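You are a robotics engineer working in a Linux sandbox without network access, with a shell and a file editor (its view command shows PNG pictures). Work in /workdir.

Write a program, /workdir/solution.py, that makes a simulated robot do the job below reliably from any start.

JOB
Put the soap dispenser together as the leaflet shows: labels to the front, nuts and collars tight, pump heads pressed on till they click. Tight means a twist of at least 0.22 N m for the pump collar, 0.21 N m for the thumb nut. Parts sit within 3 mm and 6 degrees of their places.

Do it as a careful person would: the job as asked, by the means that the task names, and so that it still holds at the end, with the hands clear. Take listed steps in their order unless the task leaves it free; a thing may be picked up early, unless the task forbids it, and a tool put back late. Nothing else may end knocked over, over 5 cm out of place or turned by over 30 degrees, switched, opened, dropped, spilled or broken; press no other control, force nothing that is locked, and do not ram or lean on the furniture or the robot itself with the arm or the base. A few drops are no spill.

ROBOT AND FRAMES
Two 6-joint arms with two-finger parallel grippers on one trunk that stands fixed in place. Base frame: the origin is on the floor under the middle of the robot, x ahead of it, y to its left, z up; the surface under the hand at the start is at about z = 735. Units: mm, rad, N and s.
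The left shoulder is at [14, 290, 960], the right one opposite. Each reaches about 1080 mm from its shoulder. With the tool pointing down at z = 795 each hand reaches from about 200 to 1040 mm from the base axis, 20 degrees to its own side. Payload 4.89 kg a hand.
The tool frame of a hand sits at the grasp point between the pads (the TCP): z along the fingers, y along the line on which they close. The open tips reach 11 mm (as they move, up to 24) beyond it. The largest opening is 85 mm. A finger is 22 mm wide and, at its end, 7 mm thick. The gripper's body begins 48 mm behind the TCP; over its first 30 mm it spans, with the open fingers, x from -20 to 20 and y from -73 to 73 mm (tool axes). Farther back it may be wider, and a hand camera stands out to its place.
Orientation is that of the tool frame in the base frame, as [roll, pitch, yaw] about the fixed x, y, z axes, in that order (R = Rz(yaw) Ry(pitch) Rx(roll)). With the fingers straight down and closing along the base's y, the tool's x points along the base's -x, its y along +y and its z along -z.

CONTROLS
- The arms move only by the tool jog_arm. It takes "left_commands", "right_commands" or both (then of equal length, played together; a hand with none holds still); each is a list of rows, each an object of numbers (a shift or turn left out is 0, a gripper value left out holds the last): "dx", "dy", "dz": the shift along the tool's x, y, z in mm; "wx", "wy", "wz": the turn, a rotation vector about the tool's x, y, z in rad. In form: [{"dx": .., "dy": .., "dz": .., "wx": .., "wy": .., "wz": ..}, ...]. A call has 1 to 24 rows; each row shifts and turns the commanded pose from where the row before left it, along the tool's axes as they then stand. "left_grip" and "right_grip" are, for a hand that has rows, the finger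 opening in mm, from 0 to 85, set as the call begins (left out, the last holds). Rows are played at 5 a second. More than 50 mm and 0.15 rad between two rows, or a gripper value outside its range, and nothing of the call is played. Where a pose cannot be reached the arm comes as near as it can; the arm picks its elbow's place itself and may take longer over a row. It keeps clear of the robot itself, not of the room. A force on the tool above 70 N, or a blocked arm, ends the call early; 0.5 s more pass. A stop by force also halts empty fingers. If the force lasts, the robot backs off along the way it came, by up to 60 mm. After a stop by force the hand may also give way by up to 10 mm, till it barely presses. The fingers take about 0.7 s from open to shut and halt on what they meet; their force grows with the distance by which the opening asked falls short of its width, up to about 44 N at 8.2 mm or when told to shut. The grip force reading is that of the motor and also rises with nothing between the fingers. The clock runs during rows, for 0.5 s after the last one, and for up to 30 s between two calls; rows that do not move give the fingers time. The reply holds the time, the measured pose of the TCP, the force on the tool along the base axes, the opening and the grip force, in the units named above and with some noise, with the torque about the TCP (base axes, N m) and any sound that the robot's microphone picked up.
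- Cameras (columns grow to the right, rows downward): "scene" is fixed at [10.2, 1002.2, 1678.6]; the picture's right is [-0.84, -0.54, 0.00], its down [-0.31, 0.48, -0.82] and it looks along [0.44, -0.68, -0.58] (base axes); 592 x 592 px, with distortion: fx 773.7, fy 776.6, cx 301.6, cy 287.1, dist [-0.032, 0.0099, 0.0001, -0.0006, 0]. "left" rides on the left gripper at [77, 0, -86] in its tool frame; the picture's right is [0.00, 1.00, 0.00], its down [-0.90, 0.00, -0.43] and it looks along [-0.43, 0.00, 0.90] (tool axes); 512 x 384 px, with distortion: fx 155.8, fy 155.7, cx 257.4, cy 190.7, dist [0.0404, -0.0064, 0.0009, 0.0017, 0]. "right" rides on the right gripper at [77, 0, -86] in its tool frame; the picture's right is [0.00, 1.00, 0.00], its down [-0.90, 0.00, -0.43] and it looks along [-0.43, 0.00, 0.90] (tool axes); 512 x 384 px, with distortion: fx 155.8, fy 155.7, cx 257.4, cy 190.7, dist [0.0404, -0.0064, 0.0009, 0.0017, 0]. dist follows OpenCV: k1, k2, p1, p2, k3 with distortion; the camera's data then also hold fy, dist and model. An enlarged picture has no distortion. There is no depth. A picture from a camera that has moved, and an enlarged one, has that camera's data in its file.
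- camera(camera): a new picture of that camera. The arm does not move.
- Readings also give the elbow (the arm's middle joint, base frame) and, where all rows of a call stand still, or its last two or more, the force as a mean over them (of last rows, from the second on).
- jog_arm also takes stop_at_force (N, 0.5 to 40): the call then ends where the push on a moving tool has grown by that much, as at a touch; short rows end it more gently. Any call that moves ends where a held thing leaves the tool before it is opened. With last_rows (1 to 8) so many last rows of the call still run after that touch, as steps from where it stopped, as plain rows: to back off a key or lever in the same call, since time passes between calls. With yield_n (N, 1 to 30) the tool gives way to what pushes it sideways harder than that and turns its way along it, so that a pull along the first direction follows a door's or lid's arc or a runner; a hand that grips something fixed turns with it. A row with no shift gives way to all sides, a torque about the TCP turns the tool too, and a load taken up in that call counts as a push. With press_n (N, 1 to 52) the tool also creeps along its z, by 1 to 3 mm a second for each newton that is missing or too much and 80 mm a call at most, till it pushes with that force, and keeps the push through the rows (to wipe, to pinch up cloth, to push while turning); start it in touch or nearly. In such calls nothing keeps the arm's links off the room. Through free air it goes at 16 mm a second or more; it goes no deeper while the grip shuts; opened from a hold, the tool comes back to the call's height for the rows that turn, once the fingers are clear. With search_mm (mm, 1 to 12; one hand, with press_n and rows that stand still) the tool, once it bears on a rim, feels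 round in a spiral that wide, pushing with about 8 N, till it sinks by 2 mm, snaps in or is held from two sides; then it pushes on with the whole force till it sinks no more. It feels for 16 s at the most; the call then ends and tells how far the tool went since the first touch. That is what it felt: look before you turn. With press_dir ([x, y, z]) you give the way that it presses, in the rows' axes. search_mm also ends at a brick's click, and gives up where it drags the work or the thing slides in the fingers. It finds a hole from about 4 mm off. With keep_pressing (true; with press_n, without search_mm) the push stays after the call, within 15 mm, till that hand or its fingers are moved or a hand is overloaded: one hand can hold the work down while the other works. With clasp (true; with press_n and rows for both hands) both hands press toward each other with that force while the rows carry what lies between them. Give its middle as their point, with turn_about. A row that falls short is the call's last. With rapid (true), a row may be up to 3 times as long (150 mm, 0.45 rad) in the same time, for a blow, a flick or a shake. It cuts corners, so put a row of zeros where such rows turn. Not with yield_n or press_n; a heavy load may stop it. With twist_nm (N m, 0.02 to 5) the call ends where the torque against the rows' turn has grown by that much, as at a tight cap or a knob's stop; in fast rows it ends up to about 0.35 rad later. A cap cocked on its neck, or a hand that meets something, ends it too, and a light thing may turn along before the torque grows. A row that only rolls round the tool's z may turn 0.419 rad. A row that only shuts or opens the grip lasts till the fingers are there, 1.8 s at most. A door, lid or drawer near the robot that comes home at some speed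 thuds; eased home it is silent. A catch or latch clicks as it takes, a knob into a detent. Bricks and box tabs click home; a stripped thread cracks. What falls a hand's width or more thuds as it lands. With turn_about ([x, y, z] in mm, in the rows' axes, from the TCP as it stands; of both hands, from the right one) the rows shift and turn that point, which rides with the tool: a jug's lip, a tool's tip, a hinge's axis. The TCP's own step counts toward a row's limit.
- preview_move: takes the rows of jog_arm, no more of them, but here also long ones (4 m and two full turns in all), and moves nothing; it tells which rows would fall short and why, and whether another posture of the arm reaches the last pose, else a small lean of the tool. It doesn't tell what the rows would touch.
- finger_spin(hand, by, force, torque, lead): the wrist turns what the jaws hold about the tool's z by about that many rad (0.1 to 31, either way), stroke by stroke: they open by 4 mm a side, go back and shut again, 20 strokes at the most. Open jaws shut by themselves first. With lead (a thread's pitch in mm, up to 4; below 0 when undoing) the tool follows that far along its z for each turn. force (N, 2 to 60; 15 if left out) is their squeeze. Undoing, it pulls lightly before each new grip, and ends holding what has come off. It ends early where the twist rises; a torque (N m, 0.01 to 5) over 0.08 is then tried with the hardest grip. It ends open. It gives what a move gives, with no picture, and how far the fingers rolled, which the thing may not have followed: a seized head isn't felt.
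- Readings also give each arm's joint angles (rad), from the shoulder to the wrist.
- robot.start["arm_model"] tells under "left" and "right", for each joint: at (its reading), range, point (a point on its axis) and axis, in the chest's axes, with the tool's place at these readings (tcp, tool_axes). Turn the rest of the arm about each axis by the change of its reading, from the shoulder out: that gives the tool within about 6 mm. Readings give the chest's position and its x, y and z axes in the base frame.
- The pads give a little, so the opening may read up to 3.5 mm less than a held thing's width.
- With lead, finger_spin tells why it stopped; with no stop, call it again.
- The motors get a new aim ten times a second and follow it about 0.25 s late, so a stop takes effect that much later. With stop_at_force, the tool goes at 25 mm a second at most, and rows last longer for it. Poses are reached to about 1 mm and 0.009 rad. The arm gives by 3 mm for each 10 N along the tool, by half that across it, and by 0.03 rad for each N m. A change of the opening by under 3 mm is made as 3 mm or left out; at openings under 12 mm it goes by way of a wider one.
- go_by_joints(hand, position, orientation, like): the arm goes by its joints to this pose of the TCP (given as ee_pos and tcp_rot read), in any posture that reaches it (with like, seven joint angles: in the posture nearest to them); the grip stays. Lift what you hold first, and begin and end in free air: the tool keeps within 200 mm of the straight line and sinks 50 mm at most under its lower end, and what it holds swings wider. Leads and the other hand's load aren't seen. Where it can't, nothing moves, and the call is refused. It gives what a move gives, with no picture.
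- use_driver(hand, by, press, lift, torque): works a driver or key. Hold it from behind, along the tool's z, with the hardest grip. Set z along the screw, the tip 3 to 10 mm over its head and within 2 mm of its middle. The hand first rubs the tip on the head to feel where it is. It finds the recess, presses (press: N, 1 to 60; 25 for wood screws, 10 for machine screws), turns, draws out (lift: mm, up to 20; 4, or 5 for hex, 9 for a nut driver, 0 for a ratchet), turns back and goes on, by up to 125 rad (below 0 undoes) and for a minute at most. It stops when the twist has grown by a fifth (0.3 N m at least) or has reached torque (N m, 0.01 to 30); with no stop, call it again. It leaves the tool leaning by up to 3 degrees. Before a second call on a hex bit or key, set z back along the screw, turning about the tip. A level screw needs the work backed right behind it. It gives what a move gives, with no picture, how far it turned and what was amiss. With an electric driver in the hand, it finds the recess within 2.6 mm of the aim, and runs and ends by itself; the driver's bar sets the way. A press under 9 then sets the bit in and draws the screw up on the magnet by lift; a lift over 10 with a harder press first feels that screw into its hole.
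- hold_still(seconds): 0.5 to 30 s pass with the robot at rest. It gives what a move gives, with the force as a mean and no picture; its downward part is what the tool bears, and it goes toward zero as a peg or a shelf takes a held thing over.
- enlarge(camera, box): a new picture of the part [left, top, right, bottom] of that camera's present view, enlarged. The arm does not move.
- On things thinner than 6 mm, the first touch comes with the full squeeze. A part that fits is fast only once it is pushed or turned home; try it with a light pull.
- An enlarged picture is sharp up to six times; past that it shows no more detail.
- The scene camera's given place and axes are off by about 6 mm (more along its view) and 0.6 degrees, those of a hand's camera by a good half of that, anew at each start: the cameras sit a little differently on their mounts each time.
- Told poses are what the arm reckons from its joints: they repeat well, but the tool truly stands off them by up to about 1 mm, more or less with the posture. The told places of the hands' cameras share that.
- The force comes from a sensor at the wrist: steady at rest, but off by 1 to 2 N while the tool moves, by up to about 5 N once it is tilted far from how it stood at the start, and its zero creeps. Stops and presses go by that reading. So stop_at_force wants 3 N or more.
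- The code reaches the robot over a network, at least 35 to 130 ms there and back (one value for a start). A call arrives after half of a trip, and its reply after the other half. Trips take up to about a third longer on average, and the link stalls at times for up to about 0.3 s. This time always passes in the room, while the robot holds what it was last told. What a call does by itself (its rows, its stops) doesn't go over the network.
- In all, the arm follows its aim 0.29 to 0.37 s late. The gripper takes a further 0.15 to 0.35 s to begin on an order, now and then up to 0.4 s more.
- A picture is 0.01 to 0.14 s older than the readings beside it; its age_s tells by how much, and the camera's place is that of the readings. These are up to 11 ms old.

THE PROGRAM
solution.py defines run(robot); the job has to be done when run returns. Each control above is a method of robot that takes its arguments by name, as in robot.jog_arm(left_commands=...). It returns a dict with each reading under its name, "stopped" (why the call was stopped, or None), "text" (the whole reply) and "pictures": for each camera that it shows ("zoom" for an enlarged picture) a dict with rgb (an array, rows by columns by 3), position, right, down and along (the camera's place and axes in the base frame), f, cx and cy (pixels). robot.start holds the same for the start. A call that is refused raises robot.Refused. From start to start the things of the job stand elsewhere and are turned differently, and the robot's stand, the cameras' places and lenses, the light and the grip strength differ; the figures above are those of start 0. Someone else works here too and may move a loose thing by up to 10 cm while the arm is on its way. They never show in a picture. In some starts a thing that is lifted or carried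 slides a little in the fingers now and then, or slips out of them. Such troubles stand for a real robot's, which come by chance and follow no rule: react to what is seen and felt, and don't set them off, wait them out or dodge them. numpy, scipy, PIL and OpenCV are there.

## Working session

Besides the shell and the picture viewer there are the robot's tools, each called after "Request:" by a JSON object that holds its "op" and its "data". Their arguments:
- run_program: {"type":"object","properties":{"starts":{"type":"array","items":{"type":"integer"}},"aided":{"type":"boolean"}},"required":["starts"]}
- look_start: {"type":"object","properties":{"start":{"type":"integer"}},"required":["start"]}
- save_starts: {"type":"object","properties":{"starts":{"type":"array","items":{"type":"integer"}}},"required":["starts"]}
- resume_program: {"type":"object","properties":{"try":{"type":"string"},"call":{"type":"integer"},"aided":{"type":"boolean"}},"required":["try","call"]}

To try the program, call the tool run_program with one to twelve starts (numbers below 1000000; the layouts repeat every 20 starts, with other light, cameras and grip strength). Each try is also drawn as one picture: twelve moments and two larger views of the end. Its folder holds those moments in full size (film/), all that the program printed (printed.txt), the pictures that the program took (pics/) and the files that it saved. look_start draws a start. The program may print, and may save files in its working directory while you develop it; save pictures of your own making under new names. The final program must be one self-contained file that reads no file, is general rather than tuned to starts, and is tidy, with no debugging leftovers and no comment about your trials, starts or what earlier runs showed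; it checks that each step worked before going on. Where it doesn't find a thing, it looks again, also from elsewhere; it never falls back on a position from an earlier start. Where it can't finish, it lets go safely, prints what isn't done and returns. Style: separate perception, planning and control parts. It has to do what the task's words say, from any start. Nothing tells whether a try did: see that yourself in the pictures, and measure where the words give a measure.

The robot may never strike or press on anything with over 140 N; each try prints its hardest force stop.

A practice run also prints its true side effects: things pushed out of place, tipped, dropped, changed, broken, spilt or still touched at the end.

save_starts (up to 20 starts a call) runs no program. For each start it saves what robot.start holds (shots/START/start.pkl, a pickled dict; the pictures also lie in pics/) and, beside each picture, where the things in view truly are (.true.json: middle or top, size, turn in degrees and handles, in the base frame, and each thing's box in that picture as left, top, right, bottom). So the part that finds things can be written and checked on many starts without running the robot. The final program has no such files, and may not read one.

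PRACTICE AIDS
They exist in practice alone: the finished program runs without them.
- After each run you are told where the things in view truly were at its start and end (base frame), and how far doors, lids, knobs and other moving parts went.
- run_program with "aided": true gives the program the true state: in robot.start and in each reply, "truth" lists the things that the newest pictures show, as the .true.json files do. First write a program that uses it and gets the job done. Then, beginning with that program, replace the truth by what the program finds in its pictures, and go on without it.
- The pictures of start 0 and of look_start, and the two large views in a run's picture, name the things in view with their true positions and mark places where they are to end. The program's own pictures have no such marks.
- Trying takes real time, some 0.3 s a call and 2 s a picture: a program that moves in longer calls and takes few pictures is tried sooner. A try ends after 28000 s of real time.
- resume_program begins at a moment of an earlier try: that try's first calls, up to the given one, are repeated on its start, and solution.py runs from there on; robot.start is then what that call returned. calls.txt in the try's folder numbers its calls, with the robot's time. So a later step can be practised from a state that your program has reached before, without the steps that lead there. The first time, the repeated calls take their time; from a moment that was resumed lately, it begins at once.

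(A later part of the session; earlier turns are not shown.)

```bash
cd /workdir && cat src/80_job.py
```

```text
# =============================================================================
# Control: handling the parts
# =============================================================================

SQUEEZE = 10  # asking for that much less than a part's width gives the full grip
STROKE = 2.8  # the wrist rolls that far to either side when it screws
NUDGES = [np.zeros(3)] * 2 + [radius * np.array([np.cos(angle), np.sin(angle), 0])
                              for radius, step in ((0.9, 1.0), (1.8, 0.6)) for angle in spaced(2 * np.pi, step)]


class Fitter:
    """Picks, places and fastens single parts."""

    def __init__(self, scout):
        self.scout, self.world, self.planner = scout, scout.world, scout.planner
        self.arm = scout.arms["left"]  # the one that worked last

    def bring(self, parts, seat):
        """Takes the handiest of the parts to the seat or, if no single grasp does, to a resting place on the way."""
        upright = [part for part in parts if part.pose[2, 2] > 0.9]
        for part in upright:
            self.scout.find_front(part)
        seat_pose = raised(self.world.seat_pose(seat), seat.kind.fall)
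        for part in upright:
            if plan := self.planner.transfer(part, equivalents(seat.kind, seat_pose)):
                self.pick(part, plan)
                return self.mount(seat, plan.goal)
        for part in parts:
            if plan := self.planner.relay(part, seat_pose):
                self.pick(part, plan)
                return self.set_down(plan.goal)
        parts[0].lose(parts[0].body.middle)
        raise Setback(f"there is no room to take the {parts[0]}")

    def look_at(self, part, reach=None):
        """Updates a part's pose from where the hand is, and looks again if it has moved."""
        for _ in range(4):
            before = part.body.middle
            if not self.world.follow(part, [self.arm.look(before, 1.3 * part.kind.shape.radius)], reach):
                part.lose(before)
                raise Setback(f"the {part} isn't where it should be")
            if length(part.body.middle - before) < 2:
                return

    def pick(self, part, plan):
        arm = self.arm = self.scout.arms[plan.side]
        grasp, planned = plan.grasp, part.pose @ plan.grasp.tool
        self.scout.travel(arm, planned @ shift(-HOVER * Z), grasp.opening)
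        self.look_at(part)
        tool = part.pose @ grasp.tool
        distance, angle = gap(planned, tool)
        if distance > 5 or angle > 0.15:
            raise Setback(f"the {part} has moved")
        self.close_in(tool, grasp, part)
        missed = origin(inverse(arm.pose) @ tool) * (1, 0, 1)
        arm.part, arm.grasp, arm.hold = part, grasp, shift(missed + grasp.aside * Y) @ inverse(grasp.tool)
        arm.move(raised(arm.aim, part.kind.entry + 15), 15)

    def close_in(self, tool, grasp, part):
        """Goes from the hover to the part and grips it."""
        arm = self.arm
        trim = arm.settle(tool @ shift(-(HOVER - 10) * Z))
        if not arm.feel(trim @ tool, 8, 5) or gap(arm.pose, tool)[0] < 2:
            arm.grip(grasp.width - SQUEEZE)
            if -4.5 < arm.opening - grasp.width < 5:
                return
            arm.grip(grasp.opening)
        arm.move(tool @ shift(-HOVER * Z))
        raise Setback(f"the fingers didn't get hold of the {part}")

    def check_hold(self):
        """Looks whether the part has slid in the fingers."""
        arm = self.arm
        load = arm.load
        view = arm.look(load.middle, load.shape.radius + 8)
        match = find_in_hand(view, arm.part.kind, load, arm.pose)
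        distance, angle = gap(match.pose, load.pose)
        if match.score > max(arm.part.kind.clear, score([view], load, (), 0.1) + 0.1) and (distance > 2.5 or angle > 3 * DEG):
            arm.hold = inverse(arm.pose) @ match.pose

    def mount(self, seat, goal):
        """Puts the held part onto its seat and lets go of it."""
        arm, world, part, kind = self.arm, self.world, self.arm.part, seat.kind
        for _ in range(5):
            hover = raised(goal, kind.entry + HOVER) @ inverse(arm.hold)
            self.scout.travel(arm, shift(-kind.peek * X) @ hover)
            self.check_hold()
            view = self.scout.find_stand(arm, origin(goal) + kind.entry * Z)
            if view and world.base_of(seat):
                world.follow(world.base_of(seat), [view], 2)
            goal = raised(aligned(kind, world.seat_pose(seat), goal), kind.fall)
            distance, angle = gap(hover, raised(goal, kind.entry + HOVER) @ inverse(arm.hold))
            if view and distance < 4 and angle < 0.1 and self.insert(goal @ inverse(arm.hold)):
                break
        else:
            raise Setback(f"the {part} doesn't go in")
        height = arm.load.pose[2, 3] - goal[2, 3] if kind is HEAD else kind.proud - kind.fall
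        self.release(raised(goal, height))
        if not world.rests_on(part, seat):
            raise Setback(f"the {part} doesn't sit right")

    def insert(self, seated):
        """Lowers the held part, trying a little to the sides if it catches; tells whether it went in."""
        arm, kind = self.arm, self.arm.part.kind
        arm.move(raised(seated, kind.entry + HOVER))
        height = kind.entry + 3
        trim = arm.settle(raised(seated, height))
        for index, nudge in enumerate(NUDGES):
            aim = shift(nudge) @ trim @ seated
            if index:
                arm.play([raised(arm.aim, 2), raised(aim, height + 2)])
            arm.feel(raised(aim, kind.proud - kind.push / 3), kind.push + (3 if index else 0))
            height = arm.pose[2, 3] - seated[2, 3]
            if height < kind.proud + 3.5:
                return True
        arm.move(raised(seated, kind.entry + HOVER), 15)
        return False

    def set_down(self, goal):
        arm, kind = self.arm, self.arm.part.kind
        self.scout.travel(arm, raised(goal, kind.entry + 25) @ inverse(arm.hold))
        self.check_hold()
        tool = goal @ inverse(arm.hold)
        arm.move(raised(tool, kind.entry + 25))
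        trim = arm.settle(raised(tool, kind.entry + 3))
        arm.feel(trim @ raised(tool, -4), 4)
        self.release(goal)

    def release(self, expected):
        """Lets go, backs away and looks where the part has come to rest."""
        arm = self.arm
        part, arm.part = arm.part, None
        part.pose = expected
        arm.play([raised(arm.aim, arm.pose[2, 3] - arm.aim[2, 3])])
        arm.grip(arm.grasp.width + SLACK)
        arm.move(arm.aim @ shift(-HOVER * Z), 20)
        self.look_at(part, 8)

    def free_hand(self):
        """Sets down what the hand still holds."""
        if self.arm.part:
            self.set_down(self.planner.refuge(self.arm.side, self.arm.part, self.arm.grasp, self.arm.hold))

    def fasten(self, part):
        if part.kind.pitch:
            self.screw(part)
        elif part.kind.proud:
            self.press(part)

    def screw(self, part):
        """Turns a nut or collar down its thread, stroke by stroke, till it is tight."""
        kind, grasp = part.kind, part.kind.grasps[0]
        arm = self.arm = self.scout.arms[self.planner.over(origin(part.pose @ grasp.tool), self.arm.side)]

        def wound_back():
            return arm.chain.rolled(placed(DOWN, origin(part.pose @ grasp.tool)), STROKE * arm.chain.mirror)

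        self.scout.travel(arm, raised(wound_back(), HOVER), grasp.opening)
        self.confirm(part)
        self.close_in(wound_back(), grasp, part)
        floor = self.world.seat_pose(part.seat)[2, 3]
        for _ in range(int(1.2 * kind.proud / kind.pitch) + 4):
            start, height = arm.aim, part.pose[2, 3] - floor
            tight = self.stroke(kind, height / kind.lead)
            angle = 2 * STROKE - self.turn_left
            advance = min(angle * kind.lead, height)
            part.pose = raised(part.pose, -advance)
            arm.grip(grasp.opening)
            if tight:
                break
            arm.twist(-angle, 0.4, 0, 0.5)
            arm.move(raised(start, -advance))
            arm.grip(grasp.width - SQUEEZE)
        else:
            arm.grip(grasp.opening)
        arm.move(raised(arm.aim, HOVER))
        if not tight:
            raise Setback(f"the {part} doesn't get tight")
        print("   final height", part.pose[2, 3] - floor)
        part.pose = raised(part.pose, floor - part.pose[2, 3])
        self.confirm(part)

    @property
    def turn_left(self):
        return STROKE + self.arm.chain.mirror * self.arm.chain.roll(self.arm.aim)

    def stroke(self, kind, thread_left):
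        """Turns as far as the wrist goes, slowly near the thread's end; tells whether the part got tight."""
        arm, slow_from = self.arm, max(self.turn_left - thread_left + 1.2, 0)
        while self.turn_left > 0.05:
            if self.turn_left - slow_from > 0.3:
                free = arm.twist(self.turn_left - slow_from, 0.4, kind.lead, kind.torque)
            else:
                free = arm.twist(min(self.turn_left, 1.2), 0.05, kind.lead, kind.torque)
            if (not free or arm.torque > kind.torque / 2) and self.tighten(kind):
                return True
        return False

    def tighten(self, kind):
        """Turns on in small steps while the part resists; tells whether it took the twist that makes it tight."""
        arm, torques = self.arm, []
        while len(torques) < (24 if max(torques, default=0) > kind.torque / 2 else 5) and self.turn_left > -0.1:
            arm.twist(0.02, 0.02, kind.lead, 1)
            torques.append(arm.torque)
            if len(torques) > 1 and min(torques[-2:]) > 1.4 * kind.torque:
                return True
        return len(torques) == 24 and sorted(torques)[-4] > 1.15 * kind.torque

    def confirm(self, part):
        """Makes sure that a mounted part is right under the hand."""
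        before = part.pose
        view = self.scout.find_stand(self.arm, part.body.middle)
        if not view or not self.world.follow(part, [view], 4) or gap(before, part.pose)[0] > 4:
            raise Setback(f"the {part} isn't where it should be")

    def press(self, part):
        """Presses a pump head down with the shut fingers till it clicks."""
        top = (0, 0, part.kind.shape.points[:, 2].max() + fingertip(0))
        arm = self.arm = self.scout.arms[self.planner.over(apply(part.pose, top), self.arm.side)]
        upright = arm.chain.rolled(placed(DOWN, apply(part.pose, top)), arm.chain.roll(arm.aim))
        self.scout.travel(arm, raised(upright, HOVER), 50)
        self.confirm(part)
        arm.grip(0)
        tool = placed(upright, apply(part.pose, top))
        trim = arm.settle(raised(tool, 10))
        way = part.pose[2, 3] - self.world.seat_pose(part.seat)[2, 3]
        arm.feel(trim @ raised(tool, -8), 10, 2)
        for _ in range(14):
            arm.play([raised(arm.aim, -1.5), raised(arm.aim, -3)])
            push = arm.reading("contact_force")[2]
            home = "snap" in arm.reply["text"] or push > 25 and abs(tool[2, 3] - arm.pose[2, 3] - way) < 1
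            if home or push > 55 or tool[2, 3] - arm.pose[2, 3] > way + 3:
                break
        arm.move(raised(tool, 8), 6)
        arm.move(raised(tool, HOVER), opening=50)
        if not home:
            raise Setback(f"the {part} doesn't click")
        part.pose = raised(part.pose, -way)
        self.confirm(part)


# =============================================================================
# Control: the job
# =============================================================================

PATIENCE = 16  # setbacks that one step of the leaflet may have


class Assembler:
    def __init__(self, robot):
        self.scout = Scout(robot)
        self.world, self.fitter = self.scout.world, Fitter(self.scout)
        self.done = set()

    def assemble(self):
        self.scout.survey()
        for step in LEAFLET:
            self.carry_out(step)

    def carry_out(self, step):
        """Fills the seats of one step, coming back later to any that gives trouble."""
        waiting = [seat for seat in step if seat not in self.done]
        for _ in range(PATIENCE):
            try:
                self.fitter.free_hand()
                while waiting:
                    self.fill(waiting[0])
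                    self.done.add(waiting.pop(0))
                return
            except Setback as setback:
                print(f"Trying again: {setback}.")
                waiting.append(waiting.pop(0))
        raise GiveUp(f"the {waiting[0].kind.name} doesn't go on")

    def fill(self, seat):
        for _ in range(6):
            parts = self.world.parts_for(seat)
            for part in parts:
                if part.pose is None:
                    self.scout.search(part)
            parts.sort(key=lambda part: gap(part.pose, self.world.seat_pose(seat))[0])
            if parts[0].seat or self.world.rests_on(parts[0], seat):
                parts[0].seat = seat
                return self.fitter.fasten(parts[0])
            self.fitter.bring(parts, seat)
        raise Setback(f"the {seat.kind.name} can't be turned the right way")

    def withdraw(self):
        self.fitter.free_hand()
        for arm in (self.fitter.arm, *self.scout.arms.values()):
            self.scout.travel(arm, arm.chain.home)


def run(robot):
    assembler = Assembler(robot)
    try:
        assembler.assemble()
    except (GiveUp, Setback, robot.Refused) as reason:
        print(f"Giving up: {reason}.")
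    assembler.withdraw()
```

```bash
cd /workdir && cat src/10_geometry.py src/20_kit.py
```

```text
"""Puts the soap dispenser together as its leaflet shows."""

import copy
import itertools
from dataclasses import dataclass
from functools import cached_property, lru_cache
from typing import NamedTuple

import cv2
import numpy as np
from scipy.spatial.transform import Rotation

# =============================================================================
# Geometry: poses are 4x4 matrices; lengths are in mm, angles in rad
# =============================================================================

X, Y, Z = AXES = np.eye(3)
DEG = np.pi / 180


def shift(x, y=None, z=None):
    pose = np.eye(4)
    pose[:3, 3] = x if y is None else (x, y, z)
    return pose


def turn(vector):
    pose = np.eye(4)
    pose[:3, :3] = cv2.Rodrigues(np.asarray(vector, float))[0]
    return pose


def turn_of(pose):
    return Rotation.from_matrix(pose[:3, :3]).as_rotvec()


def inverse(pose):
    return np.linalg.inv(pose)


def origin(pose):
    return pose[:3, 3].copy()


def placed(pose, point):
    """The same orientation at another point."""
    return shift(np.asarray(point) - origin(pose)) @ pose


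def raised(pose, height):
    return shift(height * Z) @ pose


def turned(pose, vector, pivot):
    """The pose turned about a point."""
    return shift(pivot) @ turn(vector) @ shift(-pivot) @ pose


def apply(pose, points):
    return np.asarray(points, float) @ pose[:3, :3].T + pose[:3, 3]


def length(vectors):
    return np.linalg.norm(vectors, axis=-1)


def unit(vectors):
    return vectors / np.maximum(length(vectors), 1e-9)[..., None]


def dot(a, b):
    return (a * b).sum(-1)


def heading(vector):
    return float(np.arctan2(vector[1], vector[0]))


def wrap(angle):
    return (angle + np.pi) % (2 * np.pi) - np.pi


def angle_between(a, b):
    return float(np.arctan2(length(np.cross(a, b)), np.dot(a, b)))


def swing(a, b):
    """The shortest turn that takes direction a to direction b."""
    axis = np.cross(a, b)
    if length(axis) < 1e-6:
        axis = np.cross(a, X if abs(a[0]) < 0.9 else Y)
    return turn(unit(axis) * angle_between(a, b))


def between(a, b, share):
    """The pose at that share of the straight way from a to b."""
    return placed(a @ turn(share * turn_of(inverse(a) @ b)), origin(a) + share * (origin(b) - origin(a)))


def gap(a, b):
    """Distance and angle between two poses."""
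    return float(length(origin(a) - origin(b))), float(length(turn_of(inverse(a) @ b)))


def spaced(size, spacing):
    """Evenly spread stations along a stretch that is centred on zero."""
    count = max(1, int(size / spacing + 0.437))
    return ((np.arange(count) + 0.5) / count - 0.5) * size


def lattice(reach, step, axes=(X, Y)):
    """Offsets on a square grid, out to that distance in the plane of two axes."""
    line = np.arange(-int(reach / step), int(reach / step) + 1) * step
    cells = np.stack(np.meshgrid(line, line), -1).reshape(-1, 2)
    return cells[length(cells) <= reach] @ np.array(axes)


def edge_rows(points, tangents, first, second, fillet=0.0, side=0.0):
    """Edge samples: point, tangent, normals of the two faces, fillet radius, side (of a rod's flank)."""
    count = len(points)
    vectors = [np.broadcast_to(v, (count, 3)) for v in (points, tangents, first, second)]
    return np.column_stack(vectors + [np.full(count, fillet), np.full(count, side)])


def moved_rows(pose, rows):
    rows = rows.copy()
    rows[:, :12] = (rows[:, :12].reshape(-1, 3) @ pose[:3, :3].T).reshape(-1, 12)
    rows[:, :3] += origin(pose)
    return rows


def circle_rows(centre, radius, facing, spacing, hole=False, fillet=0.0):
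    """The rim of a disc, or of a hole, whose flat face looks along +z (facing 1) or -z (-1)."""
    angles = spaced(2 * np.pi, min(spacing / radius, 0.4))
    radial = np.column_stack([np.cos(angles), np.sin(angles), 0 * angles])
    face = facing * Z
    return edge_rows(centre + radius * radial, np.cross(Z, radial), face, face if hole else radial, fillet)


def slab(start, step, half):
    """Where rays enter and leave the stretch -half..half."""
    step = np.where(np.abs(step) < 1e-9, 1e-9, step)
    a, b = (-half - start) / step, (half - start) / step
    return np.minimum(a, b), np.maximum(a, b)


class Box:
    def __init__(self, centre, size, fillet=0.0, lean=(0, 0, 0)):
        self.frame = shift(centre) @ turn(lean)
        self.half = np.asarray(size, float) / 2
        self.fillet = fillet

    def edges(self, spacing):
        rows = []
        for (along, u, v), su, sv in itertools.product(((X, Y, Z), (Y, Z, X), (Z, X, Y)), (-1, 1), (-1, 1)):
            stations = spaced(2 * (self.half @ along - self.fillet), spacing)
            points = np.outer(stations, along) + (su * u + sv * v) * self.half
            rows.append(edge_rows(points, along, su * u, sv * v, self.fillet))
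        return np.vstack(rows)

    def span(self, start, step, grown):
        enter, leave = slab(start, step, self.half + grown - 0.3 * self.fillet)
        return enter.max(-1), leave.min(-1)


class Rod:
    def __init__(self, a, b, radius, fillet=0.0, rims=(-1, 1)):
        a, b = np.asarray(a, float), np.asarray(b, float)
        self.frame = shift((a + b) / 2) @ swing(Z, unit(b - a))
        self.half = np.array([radius, radius, length(b - a) / 2])
        self.fillet, self.rims = fillet, rims

    def edges(self, spacing):
        radius, _, half = self.half
        axis = np.outer(spaced(2 * (half - self.fillet), spacing), Z)
        flanks = [edge_rows(axis, Z, 0, 0, radius, side) for side in (-1, 1)]
        rims = [circle_rows(end * half * Z, radius, end, spacing, fillet=self.fillet) for end in self.rims]
        return np.vstack(flanks + rims)

    def span(self, start, step, grown):
        radius, _, half = self.half + grown - 0.3 * self.fillet
        enter, leave = slab(start[:, 2], step[:, 2], half)
        pace = dot(step[:, :2], step[:, :2]) + 1e-12
        nearest = -dot(start[:, :2], step[:, :2]) / pace
        room = nearest ** 2 - (dot(start[:, :2], start[:, :2]) - radius ** 2) / pace
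        reach = np.where(room > 0, np.sqrt(np.abs(room)), -1.0)
        return np.maximum(enter, nearest - reach), np.minimum(leave, nearest + reach)


def disc(radius, low, high, x=0.0, y=0.0, **options):
    return Rod((x, y, low), (x, y, high), radius, **options)


class Shape:
    """A rigid body made of boxes and rods, with further edges (marks) such as the rims of holes."""

    def __init__(self, solids, spacing=4.0, marks=()):
        self.solids, self.spacing, self.marks = solids, spacing, list(marks)

    def joined(self, other, pose):
        """This shape with another one fixed to it at that pose."""
        added = [copy.copy(solid) for solid in other.solids]
        for solid in added:
            solid.frame = pose @ solid.frame
        return Shape(self.solids + added, self.spacing, self.marks + [moved_rows(pose, m) for m in other.marks])

    @cached_property
    def rows(self):
        return np.vstack([moved_rows(s.frame, s.edges(self.spacing)) for s in self.solids] + self.marks)

    @property
    def points(self):
        return self.rows[:, :3]

    @cached_property
    def middle(self):
        return (self.points.min(0) + self.points.max(0)) / 2

    @cached_property
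    def radius(self):
        return float(length(self.points - self.middle).max())

    def hides(self, points, eye, grown=-0.15):
        """Which of the points this shape covers, as seen from the eye."""
        hidden = np.zeros(len(points), bool)
        for solid in self.solids:
            axes = solid.frame[:3, :3]
            enter, leave = solid.span((points - solid.frame[:3, 3]) @ axes, (eye - points) @ axes, grown)
            hidden |= (enter < leave) & (leave > 0) & (enter < 1)
        return hidden

    @cached_property
    def stacked(self):
        """For all solids at once: the changes into their frames, half sizes, fillets, and which are rods."""
        backs = np.float32([inverse(solid.frame)[:3] for solid in self.solids]).transpose(1, 0, 2)
        halves = np.float32([solid.half for solid in self.solids]).T[..., None]
        fillets = np.float32([[solid.fillet] for solid in self.solids])
        return backs, halves, fillets, np.array([isinstance(solid, Rod) for solid in self.solids])

    def distance(self, points):
        """From each point to the surface; below zero inside."""
        backs, halves, fillets, rods = self.stacked
        flat, distances = np.float32(points).reshape(-1, 3), [np.zeros(0)]
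        for start in range(0, len(flat), 600):
            local = np.abs(backs[..., :3] @ flat[start:start + 600].T + backs[..., 3:])
            local[0, rods], local[1, rods] = np.sqrt(local[0, rods] ** 2 + local[1, rods] ** 2), 0
            beyond = local - (halves - fillets)
            outside = np.sqrt((np.maximum(beyond, 0) ** 2).sum(0))
            distances.append((outside + np.minimum(beyond.max(0), 0) - fillets).min(0))
        return np.concatenate(distances).reshape(np.shape(points)[:-1])

    def contours(self, eye):
        """Edge samples as seen from the eye: points, outward directions and whether each is in sight."""
        points, tangents, first, second = (self.rows[:, i:i + 3] for i in (0, 3, 6, 9))
        fillet, side = self.rows[:, 12], self.rows[:, 13]
        core = points - fillet[:, None] * (first + second)
        sight = eye - core
        across = unit(np.cross(tangents, sight))
        across *= np.where(side != 0, side, np.where(dot(across, first + second) < 0, -1, 1))[:, None]
        bulge = fillet / np.maximum(length(np.cross(tangents, sight)), 1e-6)
        toward = unit(sight - dot(sight, tangents)[:, None] * tangents)
        outward = across * np.sqrt(np.maximum(1 - bulge ** 2, 0))[:, None] + toward * bulge[:, None]
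        points = core + fillet[:, None] * outward
        front = dot(sight, first) > fillet, dot(sight, second) > fillet
        shown = np.where(side != 0, bulge < 0.9, np.where(fillet > 0, front[0] ^ front[1], front[0] | front[1]))
        shown[shown] = ~self.hides(points[shown], eye)
        return points, outward, shown
# =============================================================================
# The kit: what the parts look like, how they may be held and where they belong.
# A part's frame has its origin under the part, z up and -y to the front.
# =============================================================================

TABLE = 735.0
BOARD = TABLE + 12
TABLE_FRONT = 400  # nothing is set down nearer to the robot
SLACK = 12         # by how much the open fingers are wider than a part
DOWN = turn(np.pi * Y)
COLUMNS = (-78, 0, 78)
POSTS = (-135, 135)
STORES = (225, 300, 375)
COLOURS = ("green", "orange", "purple")
ALL_ROUND = tuple(range(0, 360, 15))
SQUARE = (0, 90, 180, 270)
LEANS = (0, -15, 15, -30, 30, -45, 45)


def fingertip(opening):
    """How far the fingertips reach beyond the tool's origin."""
    return np.sqrt(57.15 ** 2 - (opening / 2 - 4.9) ** 2) - 32.7


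class Grasp(NamedTuple):
    tool: np.ndarray  # in the part's frame
    width: float
    cost: float
    aside: float      # how far the closing fingers draw the part along the tool's y

    @property
    def opening(self):
        return self.width + 2 * abs(self.aside) + SLACK


def grasps(width, tips, sides, tilts, advance=0.0, cost=0.0, aside=0.0):
    """Grasps from several sides and tilts (degrees) whose fingers keep to the room they take when held straight."""
    found = []
    for side, tilt in itertools.product(np.radians(sides), np.radians(tilts)):
        sin, cos = np.sin(tilt), np.cos(tilt)
        corner = shift(-np.sign(sin) * (11 * (1 - abs(cos)) + advance), 0, np.sign(cos) * 11 * abs(sin))
        tool = shift(tips) @ turn(side * Z) @ corner @ turn(tilt * Y) @ DOWN @ shift(-fingertip(width) * Z)
        found.append(Grasp(tool @ shift(aside * Y), width, cost + abs(aside) / 4, aside))
    return found


class Face(NamedTuple):
    middle: tuple
    width: float
    height: float
    pale: float  # the least share of it that its print covers


@dataclass(frozen=True, eq=False)
class Kind:
    name: str
    shape: Shape
    grain: float = 1.6       # step in which its outline is looked for
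    clear: float = 0.5       # score from which it counts as seen
    looks_alike: int = 1     # turns about z that leave its shape the same; 0 if it is round
    face: Face = None        # the print that marks its front
    ups: tuple = (Z,)        # own directions that point up in the ways it can rest
    nests: tuple = ()        # places on the bench that are made to hold it
    grasps: tuple = ()
    entry: float = 0.0       # height over its seat at which it begins to go in
    sits_on: str = ""        # the part that it is centred on, if not the stand
    peek: float = 0.0        # how far aside it has to be held for the seat to be seen past it
    fall: float = 0.0        # height over its seat at which the fingers have to let go
    push: float = 6.0        # N with which it is put in
    proud: float = 0.0       # height over its seat at which it rests before it is fastened
    pitch: float = 0.0       # of its thread
    torque: float = 0.0      # N m that make it tight

    @property
    def lead(self):
        return self.pitch / (2 * np.pi)


def fixtures_shape():
    """The pump rack, tag holders, bar rests and pegs. The bench's origin lies on the board between the rests."""
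    solids = [Box((300, 180, 120), (222, 40, 6))]
    solids += [Box((x, 180, 58), (16, 40, 117)) for x in (197, 403)]
    solids += [Box((x, 180, 3), (24, 76, 6)) for x in (197, 403)]
    solids += [Box((x, 0, 4), (54, 13, 8)) for x in STORES]
    solids += [Box((x, 0, 5), (8, 60, 10)) for x in (-110, 110)]
    solids += [disc(3.5, 0, 10, x, 95, rims=()) for x in STORES]
    return Shape(solids, 10)


def stand_shape():
    solids = [Box((0, -5, 6), (304, 94, 12), 1.0)]
    solids += [Box((x, 0, 27), (61.5, 61.5, 30)) for x in COLUMNS]
    solids += [Box((x, -38.8, 18), (53.6, 12.6, 12)) for x in COLUMNS]
    solids += [disc(7.5, 12, 117.5, x) for x in POSTS] + [disc(4, 117.5, 138, x, fillet=1) for x in POSTS]
    return Shape(solids, 5)


def hole(radius, height, x=0.0, facing=1):
    return circle_rows(np.array([x, 0, height]), radius, facing, 2.5, hole=True)


TABLE_TOP = Shape([Box((0, 0, TABLE - 100), (4000, 4000, 200))])
FIXTURES = fixtures_shape()
SURROUNDINGS = Shape([  # the two walls, the leaflet and its easel, in the bench's frame
    Box((0, 545, 300), (3000, 200, 2000)), Box((760, 0, 300), (200, 3000, 2000)),
    Box((0, 299, 180), (424, 12, 304), lean=(-0.507, 0, 0)), Box((0, 338, 16), (524, 190, 56))], 200)

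BENCH = Kind("bench", Shape([Box((0, 85, -6), (840, 280, 12)), *FIXTURES.solids], 10), grain=5, clear=0.33)
STAND = Kind("stand", stand_shape(), grain=4.5, clear=0.4)
TAG = Kind(
    "name tag", Shape([Box((0, 0, 17), (46, 5, 34))], 2), looks_alike=2, face=Face((0, -2.5, 22), 36, 9, 0.22),
    ups=(Y,), nests=tuple((x, 0, 0) for x in STORES), entry=12,
    grasps=grasps(46, (0, -5, 16), (90, 270), LEANS) + grasps(46, (0, 0, 9), (90, 270), (-45, 45), -9.5, 2))
BOTTLE = Kind(
    "bottle", Shape([Box((0, 0, 52.5), (54, 54, 105), 4.8), disc(11.9, 105, 133, rims=(1,))], 3, [hole(9, 133)]),
    grain=3.5, looks_alike=4, face=Face((0, -27, 72), 36, 38, 0.6), ups=(Z, Y), entry=30,
    grasps=grasps(24, (0, 0, 110), ALL_ROUND, LEANS) + grasps(54, (0, 0, 46), SQUARE, (-90, 90), 6)
    + grasps(54, (0, 0, 62), SQUARE, (-120, -55, -45, -35, 35, 45, 55, 120), 8))
BAR = Kind(
    "lock bar", Shape([Box((0, 0, 2.5), (300, 40, 5))], 5,
                      [hole(13.7, 5, x) for x in COLUMNS] + [hole(4.8, 5, x) for x in POSTS]),
    grain=4.5, looks_alike=2, nests=((0, 0, 10),), entry=27.5, peek=110, fall=6.5,
    grasps=[grasp for x, aside in ((0, 0), (-39, 0), (39, 0), (0, -15), (0, 15)) for tips, cost in ((-6, 0), (1, 6))
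            for grasp in grasps(40, (x, 0, tips), (0, 180), (0,), cost=cost, aside=aside)])
NUT = Kind(
    "thumb nut", Shape([disc(8.7, 0, 4), disc(14, 4, 15.3, rims=(-1,)), disc(13.6, 15.3, 16, rims=(1,))], 2,
                       [hole(4.5, 16), hole(4.5, 0, facing=-1)]),
    looks_alike=0, ups=(Z, -Z, X), entry=15.5, proud=7.6, pitch=1.25, torque=0.21,
    grasps=grasps(28, (0, 0, 2.5), ALL_ROUND, LEANS) + grasps(28, (0, 0, 14), ALL_ROUND, (-135, 135)))
COLLAR = Kind(
    "pump collar", Shape([disc(17, 0, 19.2, rims=(-1,)), disc(16.5, 19.2, 20, rims=(1,))], 2,
                         [hole(8, 20), hole(12.5, 0, facing=-1)]),
    looks_alike=0, ups=(Z, -Z, X), entry=34, sits_on="dip pump", proud=8.55, pitch=2.8, torque=0.22,
    grasps=grasps(34, (0, 0, 3), ALL_ROUND, LEANS) + grasps(34, (0, 0, 17), ALL_ROUND, (-135, 135)))
PUMP = Kind(
    "dip pump", Shape([disc(3, 0, 84, rims=(-1,)), disc(7.5, 88, 119, rims=()), disc(12, 119, 120.5),
                       disc(7, 120.5, 136), disc(4, 136, 154)], 2),
    clear=0.4, looks_alike=0, ups=((0.997, 0, 0.075),), nests=tuple((x, 180, 4) for x in STORES),
    entry=119, sits_on="bottle", grasps=grasps(14, (0, 0, 122.5), ALL_ROUND, LEANS, -1))
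HEAD = Kind(
    "pump head", Shape([disc(13, 11.7, 23, fillet=1.5), disc(8.5, 0, 11.7, rims=(-1,)),
                        Rod((0, -12, 18.2), (0, -35.8, 18.2), 3.4, rims=()),
                        Rod((0, -35.8, 18.2), (0, -41, 11.4), 3.4, rims=(1,))], 2),
    ups=(Z, -Z, (0.909, 0.211, 0.359), (-0.909, 0.211, 0.359)), entry=12, sits_on="dip pump", push=15, proud=5,
    grasps=grasps(26, (0, 0, 6), [side + off for side in (90, 270) for off in (0, -15, 15, -30, 30)], LEANS)
    + grasps(26, (0, 0, 21), ALL_ROUND, (-135, 135)))


def equivalents(kind, pose):
    """The poses in which a part is as good as in that one."""
    count = 1 if kind.face else kind.looks_alike or len(ALL_ROUND)
    return np.array([pose @ turn(2 * np.pi * index / count * Z) for index in range(count)])


def aligned(kind, goal, pose):
    """The equivalent of the goal that takes the least turn from that pose."""
    offset = inverse(goal) @ pose
    yaw = np.arctan2(offset[1, 0] - offset[0, 1], offset[0, 0] + offset[1, 1])
    if kind.looks_alike:
        period = 2 * np.pi / (1 if kind.face else kind.looks_alike)
        yaw = period * round(yaw / period)
    return goal @ turn(yaw * Z)


class Seat(NamedTuple):
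    kind: Kind
    tint: str
    place: tuple  # in the stand's frame


LEAFLET = (
    [Seat(TAG, tint, (x, -38.9, 12)) for tint, x in zip(COLOURS, COLUMNS)],
    [Seat(BOTTLE, tint, (x, 0, 12)) for tint, x in zip(COLOURS, COLUMNS)],
    [Seat(BAR, "", (0, 0, 117.7))],
    [Seat(NUT, "", (x, 0, 122.7)) for x in POSTS],
    [Seat(PUMP, "", (x, 0, 26.5)) for x in COLUMNS],
    [Seat(COLLAR, "", (x, 0, 131)) for x in COLUMNS],
    [Seat(HEAD, "black", (x, 0, 169)) for x in COLUMNS],
)
SEATS = [seat for step in LEAFLET for seat in step]


@lru_cache
def hand_shape(opening):
    """The hand as far as it blocks its own camera's view."""
    tip, half = fingertip(opening), opening / 2
    pads = [Box((0, side * (half + 6.5), tip - 20), (24, 15, 43)) for side in (-1, 1)]
    links = [Box((0, side * (half + 25), tip - 65), (42, 54, 66)) for side in (-1, 1)]
    return Shape(pads + links + [Box((0, 0, -70), (44, 90, 70))])


@lru_cache
def hand_balls(opening):
    """Points and balls (x, y, z, radius) that cover the hand."""
    tip, half = fingertip(opening), opening / 2
    profile = ((0, 0), (7, 0), (13.5, 4), (13.5, 12), (13.5, 22), (13.5, 32), (0, 8), (0, 16), (0, 24))
    balls = [(x, half + out, tip - up, 0) for x in np.linspace(-11, 11, 5) for out, up in profile]
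    balls += [(x, y, z, 15) for x in (-6, 6) for y, z in np.linspace((half + 14, tip - 44), (52, -68), 4)]
    balls += [(0, 22, -72, 23), (-42, 11, -86, 14), (-42, 11, -103, 14)]
    balls += [(x, -y, z, radius) for x, y, z, radius in balls]
    balls += [(0, 0, -72, 23), (84, 0, -91, 23), (60, 0, -103, 14)] + [(0, 0, z, 45) for z in range(-112, -290, -35)]
    return np.array(balls)
```

```bash
cd /workdir && cat src/30_vision.py src/40_world.py
```

```text
# =============================================================================
# Perception: outlines of the shapes are matched to the edges in the pictures
# =============================================================================

FLAT = (20, 20, 0.01, 1e-5, 1e-5, 0.3)  # how freely a fit may shift and turn a thing, by axis
FREE = (20, 20, 20, 0.3, 0.3, 0.3)


class Hue(NamedTuple):
    low: float
    high: float
    saturation: float  # the least
    mix: tuple         # of red, green and blue that makes it stand out


HUES = {"green": Hue(70, 150, 0.25, (-0.5, 1, -0.5)), "orange": Hue(8, 42, 0.3, (1, -0.6, -0.4)),
        "purple": Hue(240, 300, 0.18, (0.2, -1, 0.8))}


class Body(NamedTuple):
    shape: Shape
    pose: np.ndarray
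    tint: str = ""

    @property
    def middle(self):
        return apply(self.pose, self.shape.middle)

    @property
    def points(self):
        return apply(self.pose, self.shape.points)

    def at(self, pose):
        return self._replace(pose=pose)

    def distance(self, points):
        return self.shape.distance(apply(inverse(self.pose), points))


class Match(NamedTuple):
    score: float
    pose: np.ndarray


def sample(image, pixels):
    return cv2.remap(image, np.ascontiguousarray(pixels, np.float32), None, cv2.INTER_LINEAR)


class View:
    """An undistorted picture, the place it was taken from and the bodies that ride in front of the camera."""

    def __init__(self, picture, mount, grey, blinds):
        self.rgb, self.focal = picture["rgb"], picture["f"]
        self.size = np.array(self.rgb.shape[1::-1])
        self.centre = np.array([picture["cx"], picture["cy"]]) - 0.5
        axes = Rotation.from_matrix(np.column_stack([picture[axis] for axis in ("right", "down", "along")]))
        self.pose = shift(picture["position"]) @ turn(axes.as_rotvec()) @ mount
        self.grey = np.percentile(self.rgb[:len(self.rgb) // 2], 60, axis=(0, 1)) if grey is None else grey
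        self.blinds, self.slope_cache, self.field_cache = blinds, {}, {}

    @cached_property
    def balanced(self):
        return (self.rgb / self.grey).astype(np.float32)

    @cached_property
    def hsv(self):
        return cv2.cvtColor(cv2.GaussianBlur(self.balanced, (0, 0), 1.0), cv2.COLOR_RGB2HSV)

    def tinted(self, tint):
        hue, saturation, value = cv2.split(self.hsv)
        if tint not in HUES:
            return (value < 0.6) & (saturation < 0.4)
        low, high, least, _ = HUES[tint]
        return (hue > low) & (hue < high) & (saturation > least) & (saturation * value > 0.1)

    def slopes(self, blur, tint):
        """Colour gradients along the columns and rows, in units of the picture's grain."""
        tones = np.sqrt(self.balanced + 0.15)
        if tint in HUES:
            tones = 0.1 * tones + (self.balanced @ np.float32(HUES[tint].mix))[..., None] * np.float32([1, -1, 0])
        smooth = cv2.GaussianBlur(tones, (0, 0), blur)
        across, down = cv2.Sobel(smooth, cv2.CV_32F, 1, 0), cv2.Sobel(smooth, cv2.CV_32F, 0, 1)
        grain = float(np.sqrt(np.median((across[::4, ::4] ** 2 + down[::4, ::4] ** 2).sum(-1)))) + 0.02 / blur
        return across / grain, down / grain

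    def field(self, blur, tint):
        """Edge directions as doubled angles, of length one on a clear edge next to that tint."""
        blur = float(1.3 ** round(np.log(max(blur, 1.0)) / np.log(1.3)))
        if (blur, tint) not in self.field_cache:
            across, down = self.slopes(blur, tint)
            field = np.dstack([dot(across, across) - dot(down, down), 2 * dot(across, down)])
            energy = length(field)
            field /= (np.maximum(energy, cv2.GaussianBlur(energy, (0, 0), 1.5 * blur)) + 4)[..., None]
            if tint:
                size = int(2 * blur + 2) * 2 + 1
                field *= cv2.dilate(self.tinted(tint).astype(np.uint8), np.ones((size, size), np.uint8))[..., None]
            self.field_cache[blur, tint] = field
        return self.field_cache[blur, tint]

    def project(self, points):
        local = apply(inverse(self.pose), points)
        return local[..., :2] / np.maximum(local[..., 2:], 1) * self.focal + self.centre

    def scale(self, points):
        """Pixels to a millimetre at those points."""
        return self.focal / np.maximum((points - origin(self.pose)) @ self.pose[:3, 2], 30)

    def sees(self, points, covers=()):
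        pixels, eye = self.project(points), origin(self.pose)
        seen = (pixels > 3).all(-1) & (pixels < self.size - 4).all(-1)
        rays = unit(points - eye)
        for cover in (*self.blinds, *covers):
            offset = cover.middle - eye
            near = seen & (offset @ offset - (rays @ offset) ** 2 < cover.shape.radius ** 2)
            if near.any():
                back = inverse(cover.pose)
                seen[near] = ~cover.shape.hides(apply(back, points[near]), apply(back, eye), -0.6)
        return seen

    def outline(self, body, covers=None):
        """Contour points, their outward directions, and the share of the contour that the covers leave in sight."""
        points, outward, shown = body.shape.contours(apply(inverse(body.pose), origin(self.pose)))
        points, outward = apply(body.pose, points[shown]), outward[shown] @ body.pose[:3, :3].T
        seen = np.ones(len(points), bool) if covers is None else self.sees(points, covers)
        return points[seen], outward[seen], seen.sum() / max(len(seen), 1)

    def agreement(self, points, outward, offsets, blur, tint):
        """How well the edges follow an outline to within a blur (mm), for each of several shifts of it."""
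        axes, field = self.pose[:3, :3], self.field(blur * np.median(self.scale(points)), tint)
        cos, sin = unit((outward @ axes)[:, :2]).T
        local = apply(inverse(self.pose), points).astype(np.float32) + (offsets @ axes).astype(np.float32)[:, None]
        pixels = local[..., :2] * (np.float32(self.focal) / np.maximum(local[..., 2:], 1))
        found = sample(field, pixels + self.centre.astype(np.float32)).reshape(len(offsets), -1)
        return found @ np.column_stack([cos ** 2 - sin ** 2, 2 * cos * sin]).ravel().astype(np.float32) / len(points)

    def fills(self, body, points, outward):
        """How well a body's colour stays within its outline: from -1 to 1."""
        back, beyond = inverse(body.pose), points + 2 * outward
        rim = ~body.shape.hides(apply(back, 2 * beyond - origin(self.pose)), apply(back, origin(self.pose)))
        tinted = self.tinted(body.tint).astype(np.float32)
        inside, outside = (sample(tinted, self.project(spots)[None])[0] for spots in (points - 2 * outward, beyond))
        return float((inside - 2 * inside * outside) @ rim / max(rim.sum(), 1))

    def pulls(self, body, covers, reach):
        """Per contour point: its place, pixels gained per mm moved, pixels to the nearest edge, and a weight."""
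        points, outward, _ = self.outline(body, covers)
        if not len(points):
            return points, outward, np.zeros(0), np.zeros(0)
        if body.tint not in self.slope_cache:
            self.slope_cache[body.tint] = self.slopes(1.2, body.tint)
        normals, scale = (outward @ self.pose[:3, :3])[:, :2], self.scale(points)
        span = np.ceil(max(2.0, reach * np.median(scale)))
        steps = np.arange(-span - 0.5, span + 0.6, 0.5)
        pixels = self.project(points)[:, None] + unit(normals)[:, None] * steps[:, None]
        strength = length(sum(sample(slope, pixels) * normal[:, None, None]
                              for slope, normal in zip(self.slope_cache[body.tint], unit(normals).T)))
        before, here, after = strength[:, :-2], strength[:, 1:-1], strength[:, 2:]
        merit = here * ((here > before) & (here >= after)) * np.exp(-(steps[1:-1] / span) ** 2)
        best = np.arange(len(points)), merit.argmax(1)
        before, here, after, valid = before[best], here[best], after[best], merit[best] > 0
        offsets = steps[1:-1][best[1]] + valid * 0.25 * (before - after) / np.minimum(before - 2 * here + after, -1e-6)
        return points, outward * (scale / length(normals))[:, None], offsets, valid * here ** 2 / (here ** 2 + 12)

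    def paleness(self, body, face, covers):
        """The share of a coloured part's front that is printed over; None if the front can't be made out."""
        middle, width, height, _ = face
        spots = apply(body.pose, [middle + x * X + z * Z for x in spaced(width, 0.7) for z in spaced(height, 0.7)])
        seen = self.sees(spots, covers)
        facing = unit(origin(self.pose) - spots.mean(0)) @ -body.pose[:3, 1]
        if seen.mean() < 0.6 or facing < 0.3 or facing * height * self.scale(spots.mean(0)) < 7:
            return None
        saturation = sample(self.hsv, self.project(spots[seen])[None])[0, :, 1]
        return float(np.mean(saturation < max(0.7 * np.percentile(saturation, 90), HUES[body.tint].saturation)))


def score(views, body, covers=(), enough=0.3):
    """From 0 to 1, how clearly the pictures show that body; less if they hold too little of its outline."""
    total = seen = 0.0
    for view in views:
        points, outward, share = view.outline(body, covers)
        if len(points):
            edges = view.agreement(points, outward, np.zeros((1, 3)), 0.3, body.tint)[0]
            total += share * (0.6 * edges + 0.4 * view.fills(body, points, outward) if body.tint in HUES else edges)
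            seen += share
    return float(total / max(seen, enough))


def robust_step(rows, offsets, weights, state, freedom):
    """The change of state that best explains the offsets, with little heed to stray ones."""
    step, prior = np.zeros(len(state)), 1 / np.square(freedom)
    for tolerance in np.geomspace(max(np.abs(offsets).max(initial=0), 1.5), 1.5, 6):
        trust = weights / (1 + ((offsets - rows @ step) / tolerance) ** 2) ** 2
        step = np.linalg.solve(rows.T @ (rows * trust[:, None]) + np.diag(prior),
                               rows.T @ (trust * offsets) - prior * state)
    return step


def twist_rows(points, gains, pivot, axes):
    return np.hstack([gains @ axes, np.cross(points - pivot, gains) @ axes])


def twisted(body, twist, axes=AXES):
    return body.at(shift(axes @ twist[:3]) @ turned(body.pose, axes @ twist[3:], body.middle))


def refine(views, body, reach, covers=(), freedom=FLAT, axes=AXES):
    """The pose, within reach of the body's, at which its outline lies on the edges."""
    state, moved = np.zeros(6), body
    for share in (1, 0.7, 0.5, 0.3, 0.2, 0.15):
        pulls = [view.pulls(moved, covers, share * reach) for view in views]
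        points, gains, offsets, weights = (np.concatenate(column) for column in zip(*pulls))
        state += robust_step(twist_rows(points, gains, moved.middle, axes), offsets, weights, state, freedom)
        moved = twisted(body, state, axes)
    return moved.pose


def calibrate(views, body):
    """How the camera sits on its mount, and where the body lies, so that all views agree. Corrects the views."""
    freedom = np.r_[FLAT, 6, 6, 6, 0.008, 0.008, 0.008]
    told, state, moved = [view.pose for view in views], np.zeros(12), body
    for reach in (14, 11, 8, 6, 4, 3, 2, 1.5, 1, 0.7, 0.5):
        blocks = []
        for view in views:
            points, gains, offsets, weights = view.pulls(moved, (), reach)
            by_mount = -twist_rows(points, gains, origin(view.pose), view.pose[:3, :3])
            blocks.append((np.hstack([twist_rows(points, gains, moved.middle, AXES), by_mount]), offsets, weights))
        state += robust_step(*(np.concatenate(column) for column in zip(*blocks)), state, freedom)
        moved, mount = twisted(body, state[:6]), shift(state[6:9]) @ turn(state[9:])
        for view, pose in zip(views, told):
            view.pose = pose @ mount
    return mount, moved


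def yaws_of(kind, pose, reach=np.pi):
    """The turns about the vertical that have to be tried to find a part that rests like that."""
    upright = abs(pose[2, 2]) > 0.98
    if upright and not kind.looks_alike:
        return [0.0]
    arms = (kind.shape.points - kind.shape.middle) @ pose[:2, :3].T
    reach = min(reach, np.pi / kind.looks_alike) if upright else reach
    count = int(np.ceil(reach * length(arms).max() / (1.5 * kind.grain)))
    return np.arange(-count, count + 1) * reach / max(count, 1)


def sweep(view, bodies, offsets, grain, covers=None):
    """For each of the bodies, the shift among the offsets at which the picture shows it best."""
    matches = []
    for body in bodies:
        points, outward, _ = view.outline(body, covers)
        if len(points) >= 8:
            some = np.linspace(0, len(points) - 1, min(len(points), 90)).astype(int)
            scores = view.agreement(points[some], outward[some], offsets, grain / 2, body.tint)
            matches.append(Match(float(scores.max()), shift(offsets[scores.argmax()]) @ body.pose))
    return matches


def distinct(matches, count, apart):
    """The best few matches that differ from each other."""
    kept = []
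    for match in sorted(matches, key=lambda m: -m.score):
        if len(kept) == count:
            break
        if all(length(origin(match.pose - other.pose)) > apart or abs(match.pose - other.pose)[:3, :3].max() > 0.3
               for other in kept):
            kept.append(match)
    return kept


def polish(views, body, matches, grain, covers, count=3, enough=0.3, **options):
    """The best matches, refined and scored afresh, best first."""
    poses = [refine(views, body.at(match.pose), 1.5 * grain, covers, **options)
             for match in distinct(matches, count, 1.5 * grain)]
    return distinct([Match(score(views, body.at(pose), covers, enough), pose) for pose in poses], count, grain)


def find_near(views, kind, body, covers, reach, yaw_reach, **options):
    """The best match for a body that may have slid and turned on what it rests on."""
    tries = [twisted(body, np.r_[0, 0, 0, yaw * Z]) for yaw in yaws_of(kind, body.pose, yaw_reach)]
    offsets = lattice(reach, kind.grain)
    matches = [match for view in views for match in sweep(view, tries, offsets, kind.grain, covers)]
    return polish(views, body, [Match(1, body.pose)] + matches, kind.grain, covers, **options)[0]


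def find_in_hand(view, kind, load, tool):
    """The best match for a part that may have slid and swivelled between the pads."""
    axes, pads = tool[:3, :3], apply(tool, 15 * Z)
    count = int(0.4 * kind.shape.radius / kind.grain)
    tries = [load.at(turned(load.pose, angle * axes[:, 1], pads)) for angle in np.linspace(-0.4, 0.4, 2 * count + 1)]
    rough = sweep(view, tries, lattice(14, kind.grain / 2, axes.T[::2]), kind.grain / 2, ())
    freedom = (3, 0.1, 3, 0.003, 0.05, 0.003 if kind.looks_alike != 1 else 0.1)
    return polish([view], load, [Match(1, load.pose)] + rough, kind.grain / 2, (), 4, 0.1, freedom=freedom, axes=axes)[0]


def resting(kind, up):
    """The part resting on the plane z = 0 with that own direction up, its middle over the origin."""
    pose = swing(unit(np.asarray(up, float)), Z)
    middle = apply(pose, kind.shape.middle)
    return shift(-middle[0], -middle[1], -apply(pose, kind.shape.points)[:, 2].min()) @ pose


def candidates(view, kind, body, spots, covers):
    """Rough matches for a body that rests, as it does at the origin, on any of the spots."""
    spots = spots[view.sees(spots + body.middle)]
    if body.tint:
        from_tint = cv2.distanceTransform((~view.tinted(body.tint)).astype(np.uint8), cv2.DIST_L2, 3)
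        columns, rows = view.project(spots + body.middle).astype(int).T
        spots = spots[from_tint[rows, columns] < 0.3 * min(kind.shape.radius, 80) * view.scale(spots)]
    spots = spots[view.sees(spots + body.middle * 1.5, covers)]
    poses = [turn(yaw * Z) @ body.pose for yaw in yaws_of(kind, body.pose)]
    tiles = np.floor(spots[:, :2] / (60 + 0.5 * kind.shape.radius)) @ (1, 1000)
    matches = []
    for tile in np.unique(tiles):
        inside = spots[tiles == tile]
        tries = [body.at(shift(inside.mean(0)) @ pose) for pose in poses]
        matches += distinct(sweep(view, tries, inside - inside.mean(0), kind.grain), 3, 2 * kind.grain)
    return matches
# =============================================================================
# Perception: what is known of the work place
# =============================================================================


class Part:
    def __init__(self, kind, tint=""):
        self.kind, self.tint = kind, tint
        self.pose = None      # None while its place isn't known
        self.lost_at = None   # where it went missing
        self.seat = None      # set once it rests on the stand
        self.blank = set()    # sides that were seen to bear no print
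        self.front_known = kind.face is None

    def __str__(self):
        return f"{self.tint} {self.kind.name}" if self.tint in HUES else self.kind.name

    @property
    def body(self):
        return Body(self.kind.shape, self.pose, self.tint)

    def side(self, index):
        """Its pose if that side were its front."""
        return self.pose @ turn(2 * np.pi * index / self.kind.looks_alike * Z)

    def forget_front(self):
        self.blank, self.front_known = set(), self.kind.face is None

    def lose(self, point):
        self.pose, self.seat, self.lost_at = None, None, point
        self.forget_front()


def merged(bodies):
    whole = Shape([])
    for body in bodies:
        whole = whole.joined(body.shape, body.pose)
    return whole


class World:
    def __init__(self):
        self.bench, self.stand = Part(BENCH), Part(STAND, "black")
        self.parts = [Part(seat.kind, seat.tint) for seat in SEATS]
        self.bar = next(part for part in self.parts if part.kind is BAR)

    @property
    def mounted(self):
        return [part for part in self.parts if part.seat]

    @property
    def missing(self):
        """What hasn't been found, large things first, since they explain most of a picture."""
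        return sorted((part for part in (self.stand, *self.parts) if part.pose is None),
                      key=lambda part: -part.kind.shape.radius)

    def bodies(self, *without):
        if self.bench.pose is None:
            return []
        known = [part for part in (self.bench, self.stand, *self.parts) if part.pose is not None]
        return [Body(SURROUNDINGS, self.bench.pose)] + [part.body for part in known if part not in without]

    def obstacles(self, *without):
        return merged([Body(TABLE_TOP, np.eye(4)), *self.bodies(*without)])

    def assembly(self):
        shape = STAND.shape
        for part in self.mounted:
            shape = shape.joined(part.kind.shape, inverse(self.stand.pose) @ part.pose)
        return Body(shape, self.stand.pose)

    def base_of(self, seat):
        return next((part for part in self.mounted
                     if part.kind.name == seat.kind.sits_on and part.seat.place[0] == seat.place[0]), None)

    def seat_pose(self, seat):
        pose, base = self.stand.pose @ shift(seat.place), self.base_of(seat)
        return placed(pose, np.r_[base.pose[:2, 3], pose[2, 3]]) if base else pose

    def parts_for(self, seat):
        return [part for part in self.parts
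                if (part.kind, part.tint) == (seat.kind, seat.tint) and part.seat in (None, seat)]

    def rests_on(self, part, seat):
        """Whether a part lies on the seat, the right way round and ready to be fastened."""
        seated = aligned(part.kind, self.seat_pose(seat), part.pose)
        *aside, height = origin(part.pose - seated)
        return (part.front_known and length(aside) < 4 and -2 < height < part.kind.proud + 4
                and gap(part.pose, seated)[1] < 4 * DEG)

    def level(self, points):
        """The height of the board or the table under each point."""
        local = apply(inverse(self.bench.pose), points)
        return np.where((abs(local[..., 0]) < 420) & (abs(local[..., 1] - 85) < 140), BOARD, TABLE)

    def spots(self, centre, reach, step):
        """Places on the board or the table round a point."""
        spots = centre + lattice(reach, step)
        spots[:, 2] = self.level(spots)
        return spots

    def follow_stand(self, views):
        """Finds the stand anew, with all that is on it."""
        covers = self.bodies(self.stand, *self.mounted)
        match = find_near(views, STAND, self.assembly(), covers, 115, 0.6)
        if match.score < STAND.clear:
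            return False
        motion = match.pose @ inverse(self.stand.pose)
        for part in (self.stand, *self.mounted):
            part.pose = motion @ part.pose
        return True

    def follow(self, part, views, reach=None):
        """Finds a part anew close to where it was."""
        kind, covers = part.kind, self.bodies(part)
        yaw_reach = 0.6 if reach is None else reach / kind.shape.radius
        match = find_near(views, kind, part.body, covers, reach or min(115, kind.shape.radius), yaw_reach)
        distance = gap(match.pose, part.pose)[0]
        if match.score < kind.clear * (0.7 if distance < 4 else 1):
            return False
        if distance > 12:
            part.forget_front()
        part.pose = match.pose
        self.read_front(part, views)
        return True

    def read_front(self, part, views):
        """Tells the front of a tag or bottle by its print, or by all other sides being blank."""
        if part.front_known:
            return
        sides, covers = set(range(part.kind.looks_alike)), self.bodies(part)
        printed = set()
        for view, side in itertools.product(views, sides):
            paleness = view.paleness(part.body.at(part.side(side)), part.kind.face, covers)
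            if paleness is not None:
                (printed if paleness > part.kind.face.pale else part.blank).add(side)
        fronts = printed - part.blank or sides - part.blank
        if len(fronts) == 1:
            part.pose, part.front_known = part.side(fronts.pop()), True
        elif not fronts:
            part.forget_front()

    def discover(self, part, views, centre, reach, ups):
        """Looks for a part in its nests and seats, then on the board and table round a point."""
        kind, covers = part.kind, self.bodies()
        nests = [self.bench.pose @ shift(nest) for nest in kind.nests]
        if part.lost_at is not None:
            nests += [raised(self.seat_pose(seat), kind.proud) for seat in SEATS if seat.kind is kind]
        if self.adopt(part, views, [find_near(views, kind, part.body.at(nest), covers, 4, 0) for nest in nests]):
            return True
        spots = self.spots(centre, reach, kind.grain)
        rough = [match for view in views for up in ups
                 for match in candidates(view, kind, part.body.at(resting(kind, up)), spots, covers)]
        rough = self.possible(part, rough)
        return self.adopt(part, views, polish(views, part.body, rough, kind.grain, covers, 12, 0.7))

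    def possible(self, part, matches):
        """The matches that don't put the part inside something else."""
        obstacles = self.obstacles(part, self.bench)
        best = sorted(matches, key=lambda match: -match.score)[:200]
        inner = (part.kind.shape.points[::4] + part.kind.shape.middle) / 2
        return [match for match in best if np.mean(obstacles.distance(apply(match.pose, inner)) < 0) < 0.05]

    def adopt(self, part, views, matches):
        for match in self.possible(part, matches)[:1]:
            if match.score >= 1.1 * part.kind.clear:
                part.pose = match.pose
                self.read_front(part, views)
        return part.pose is not None
```

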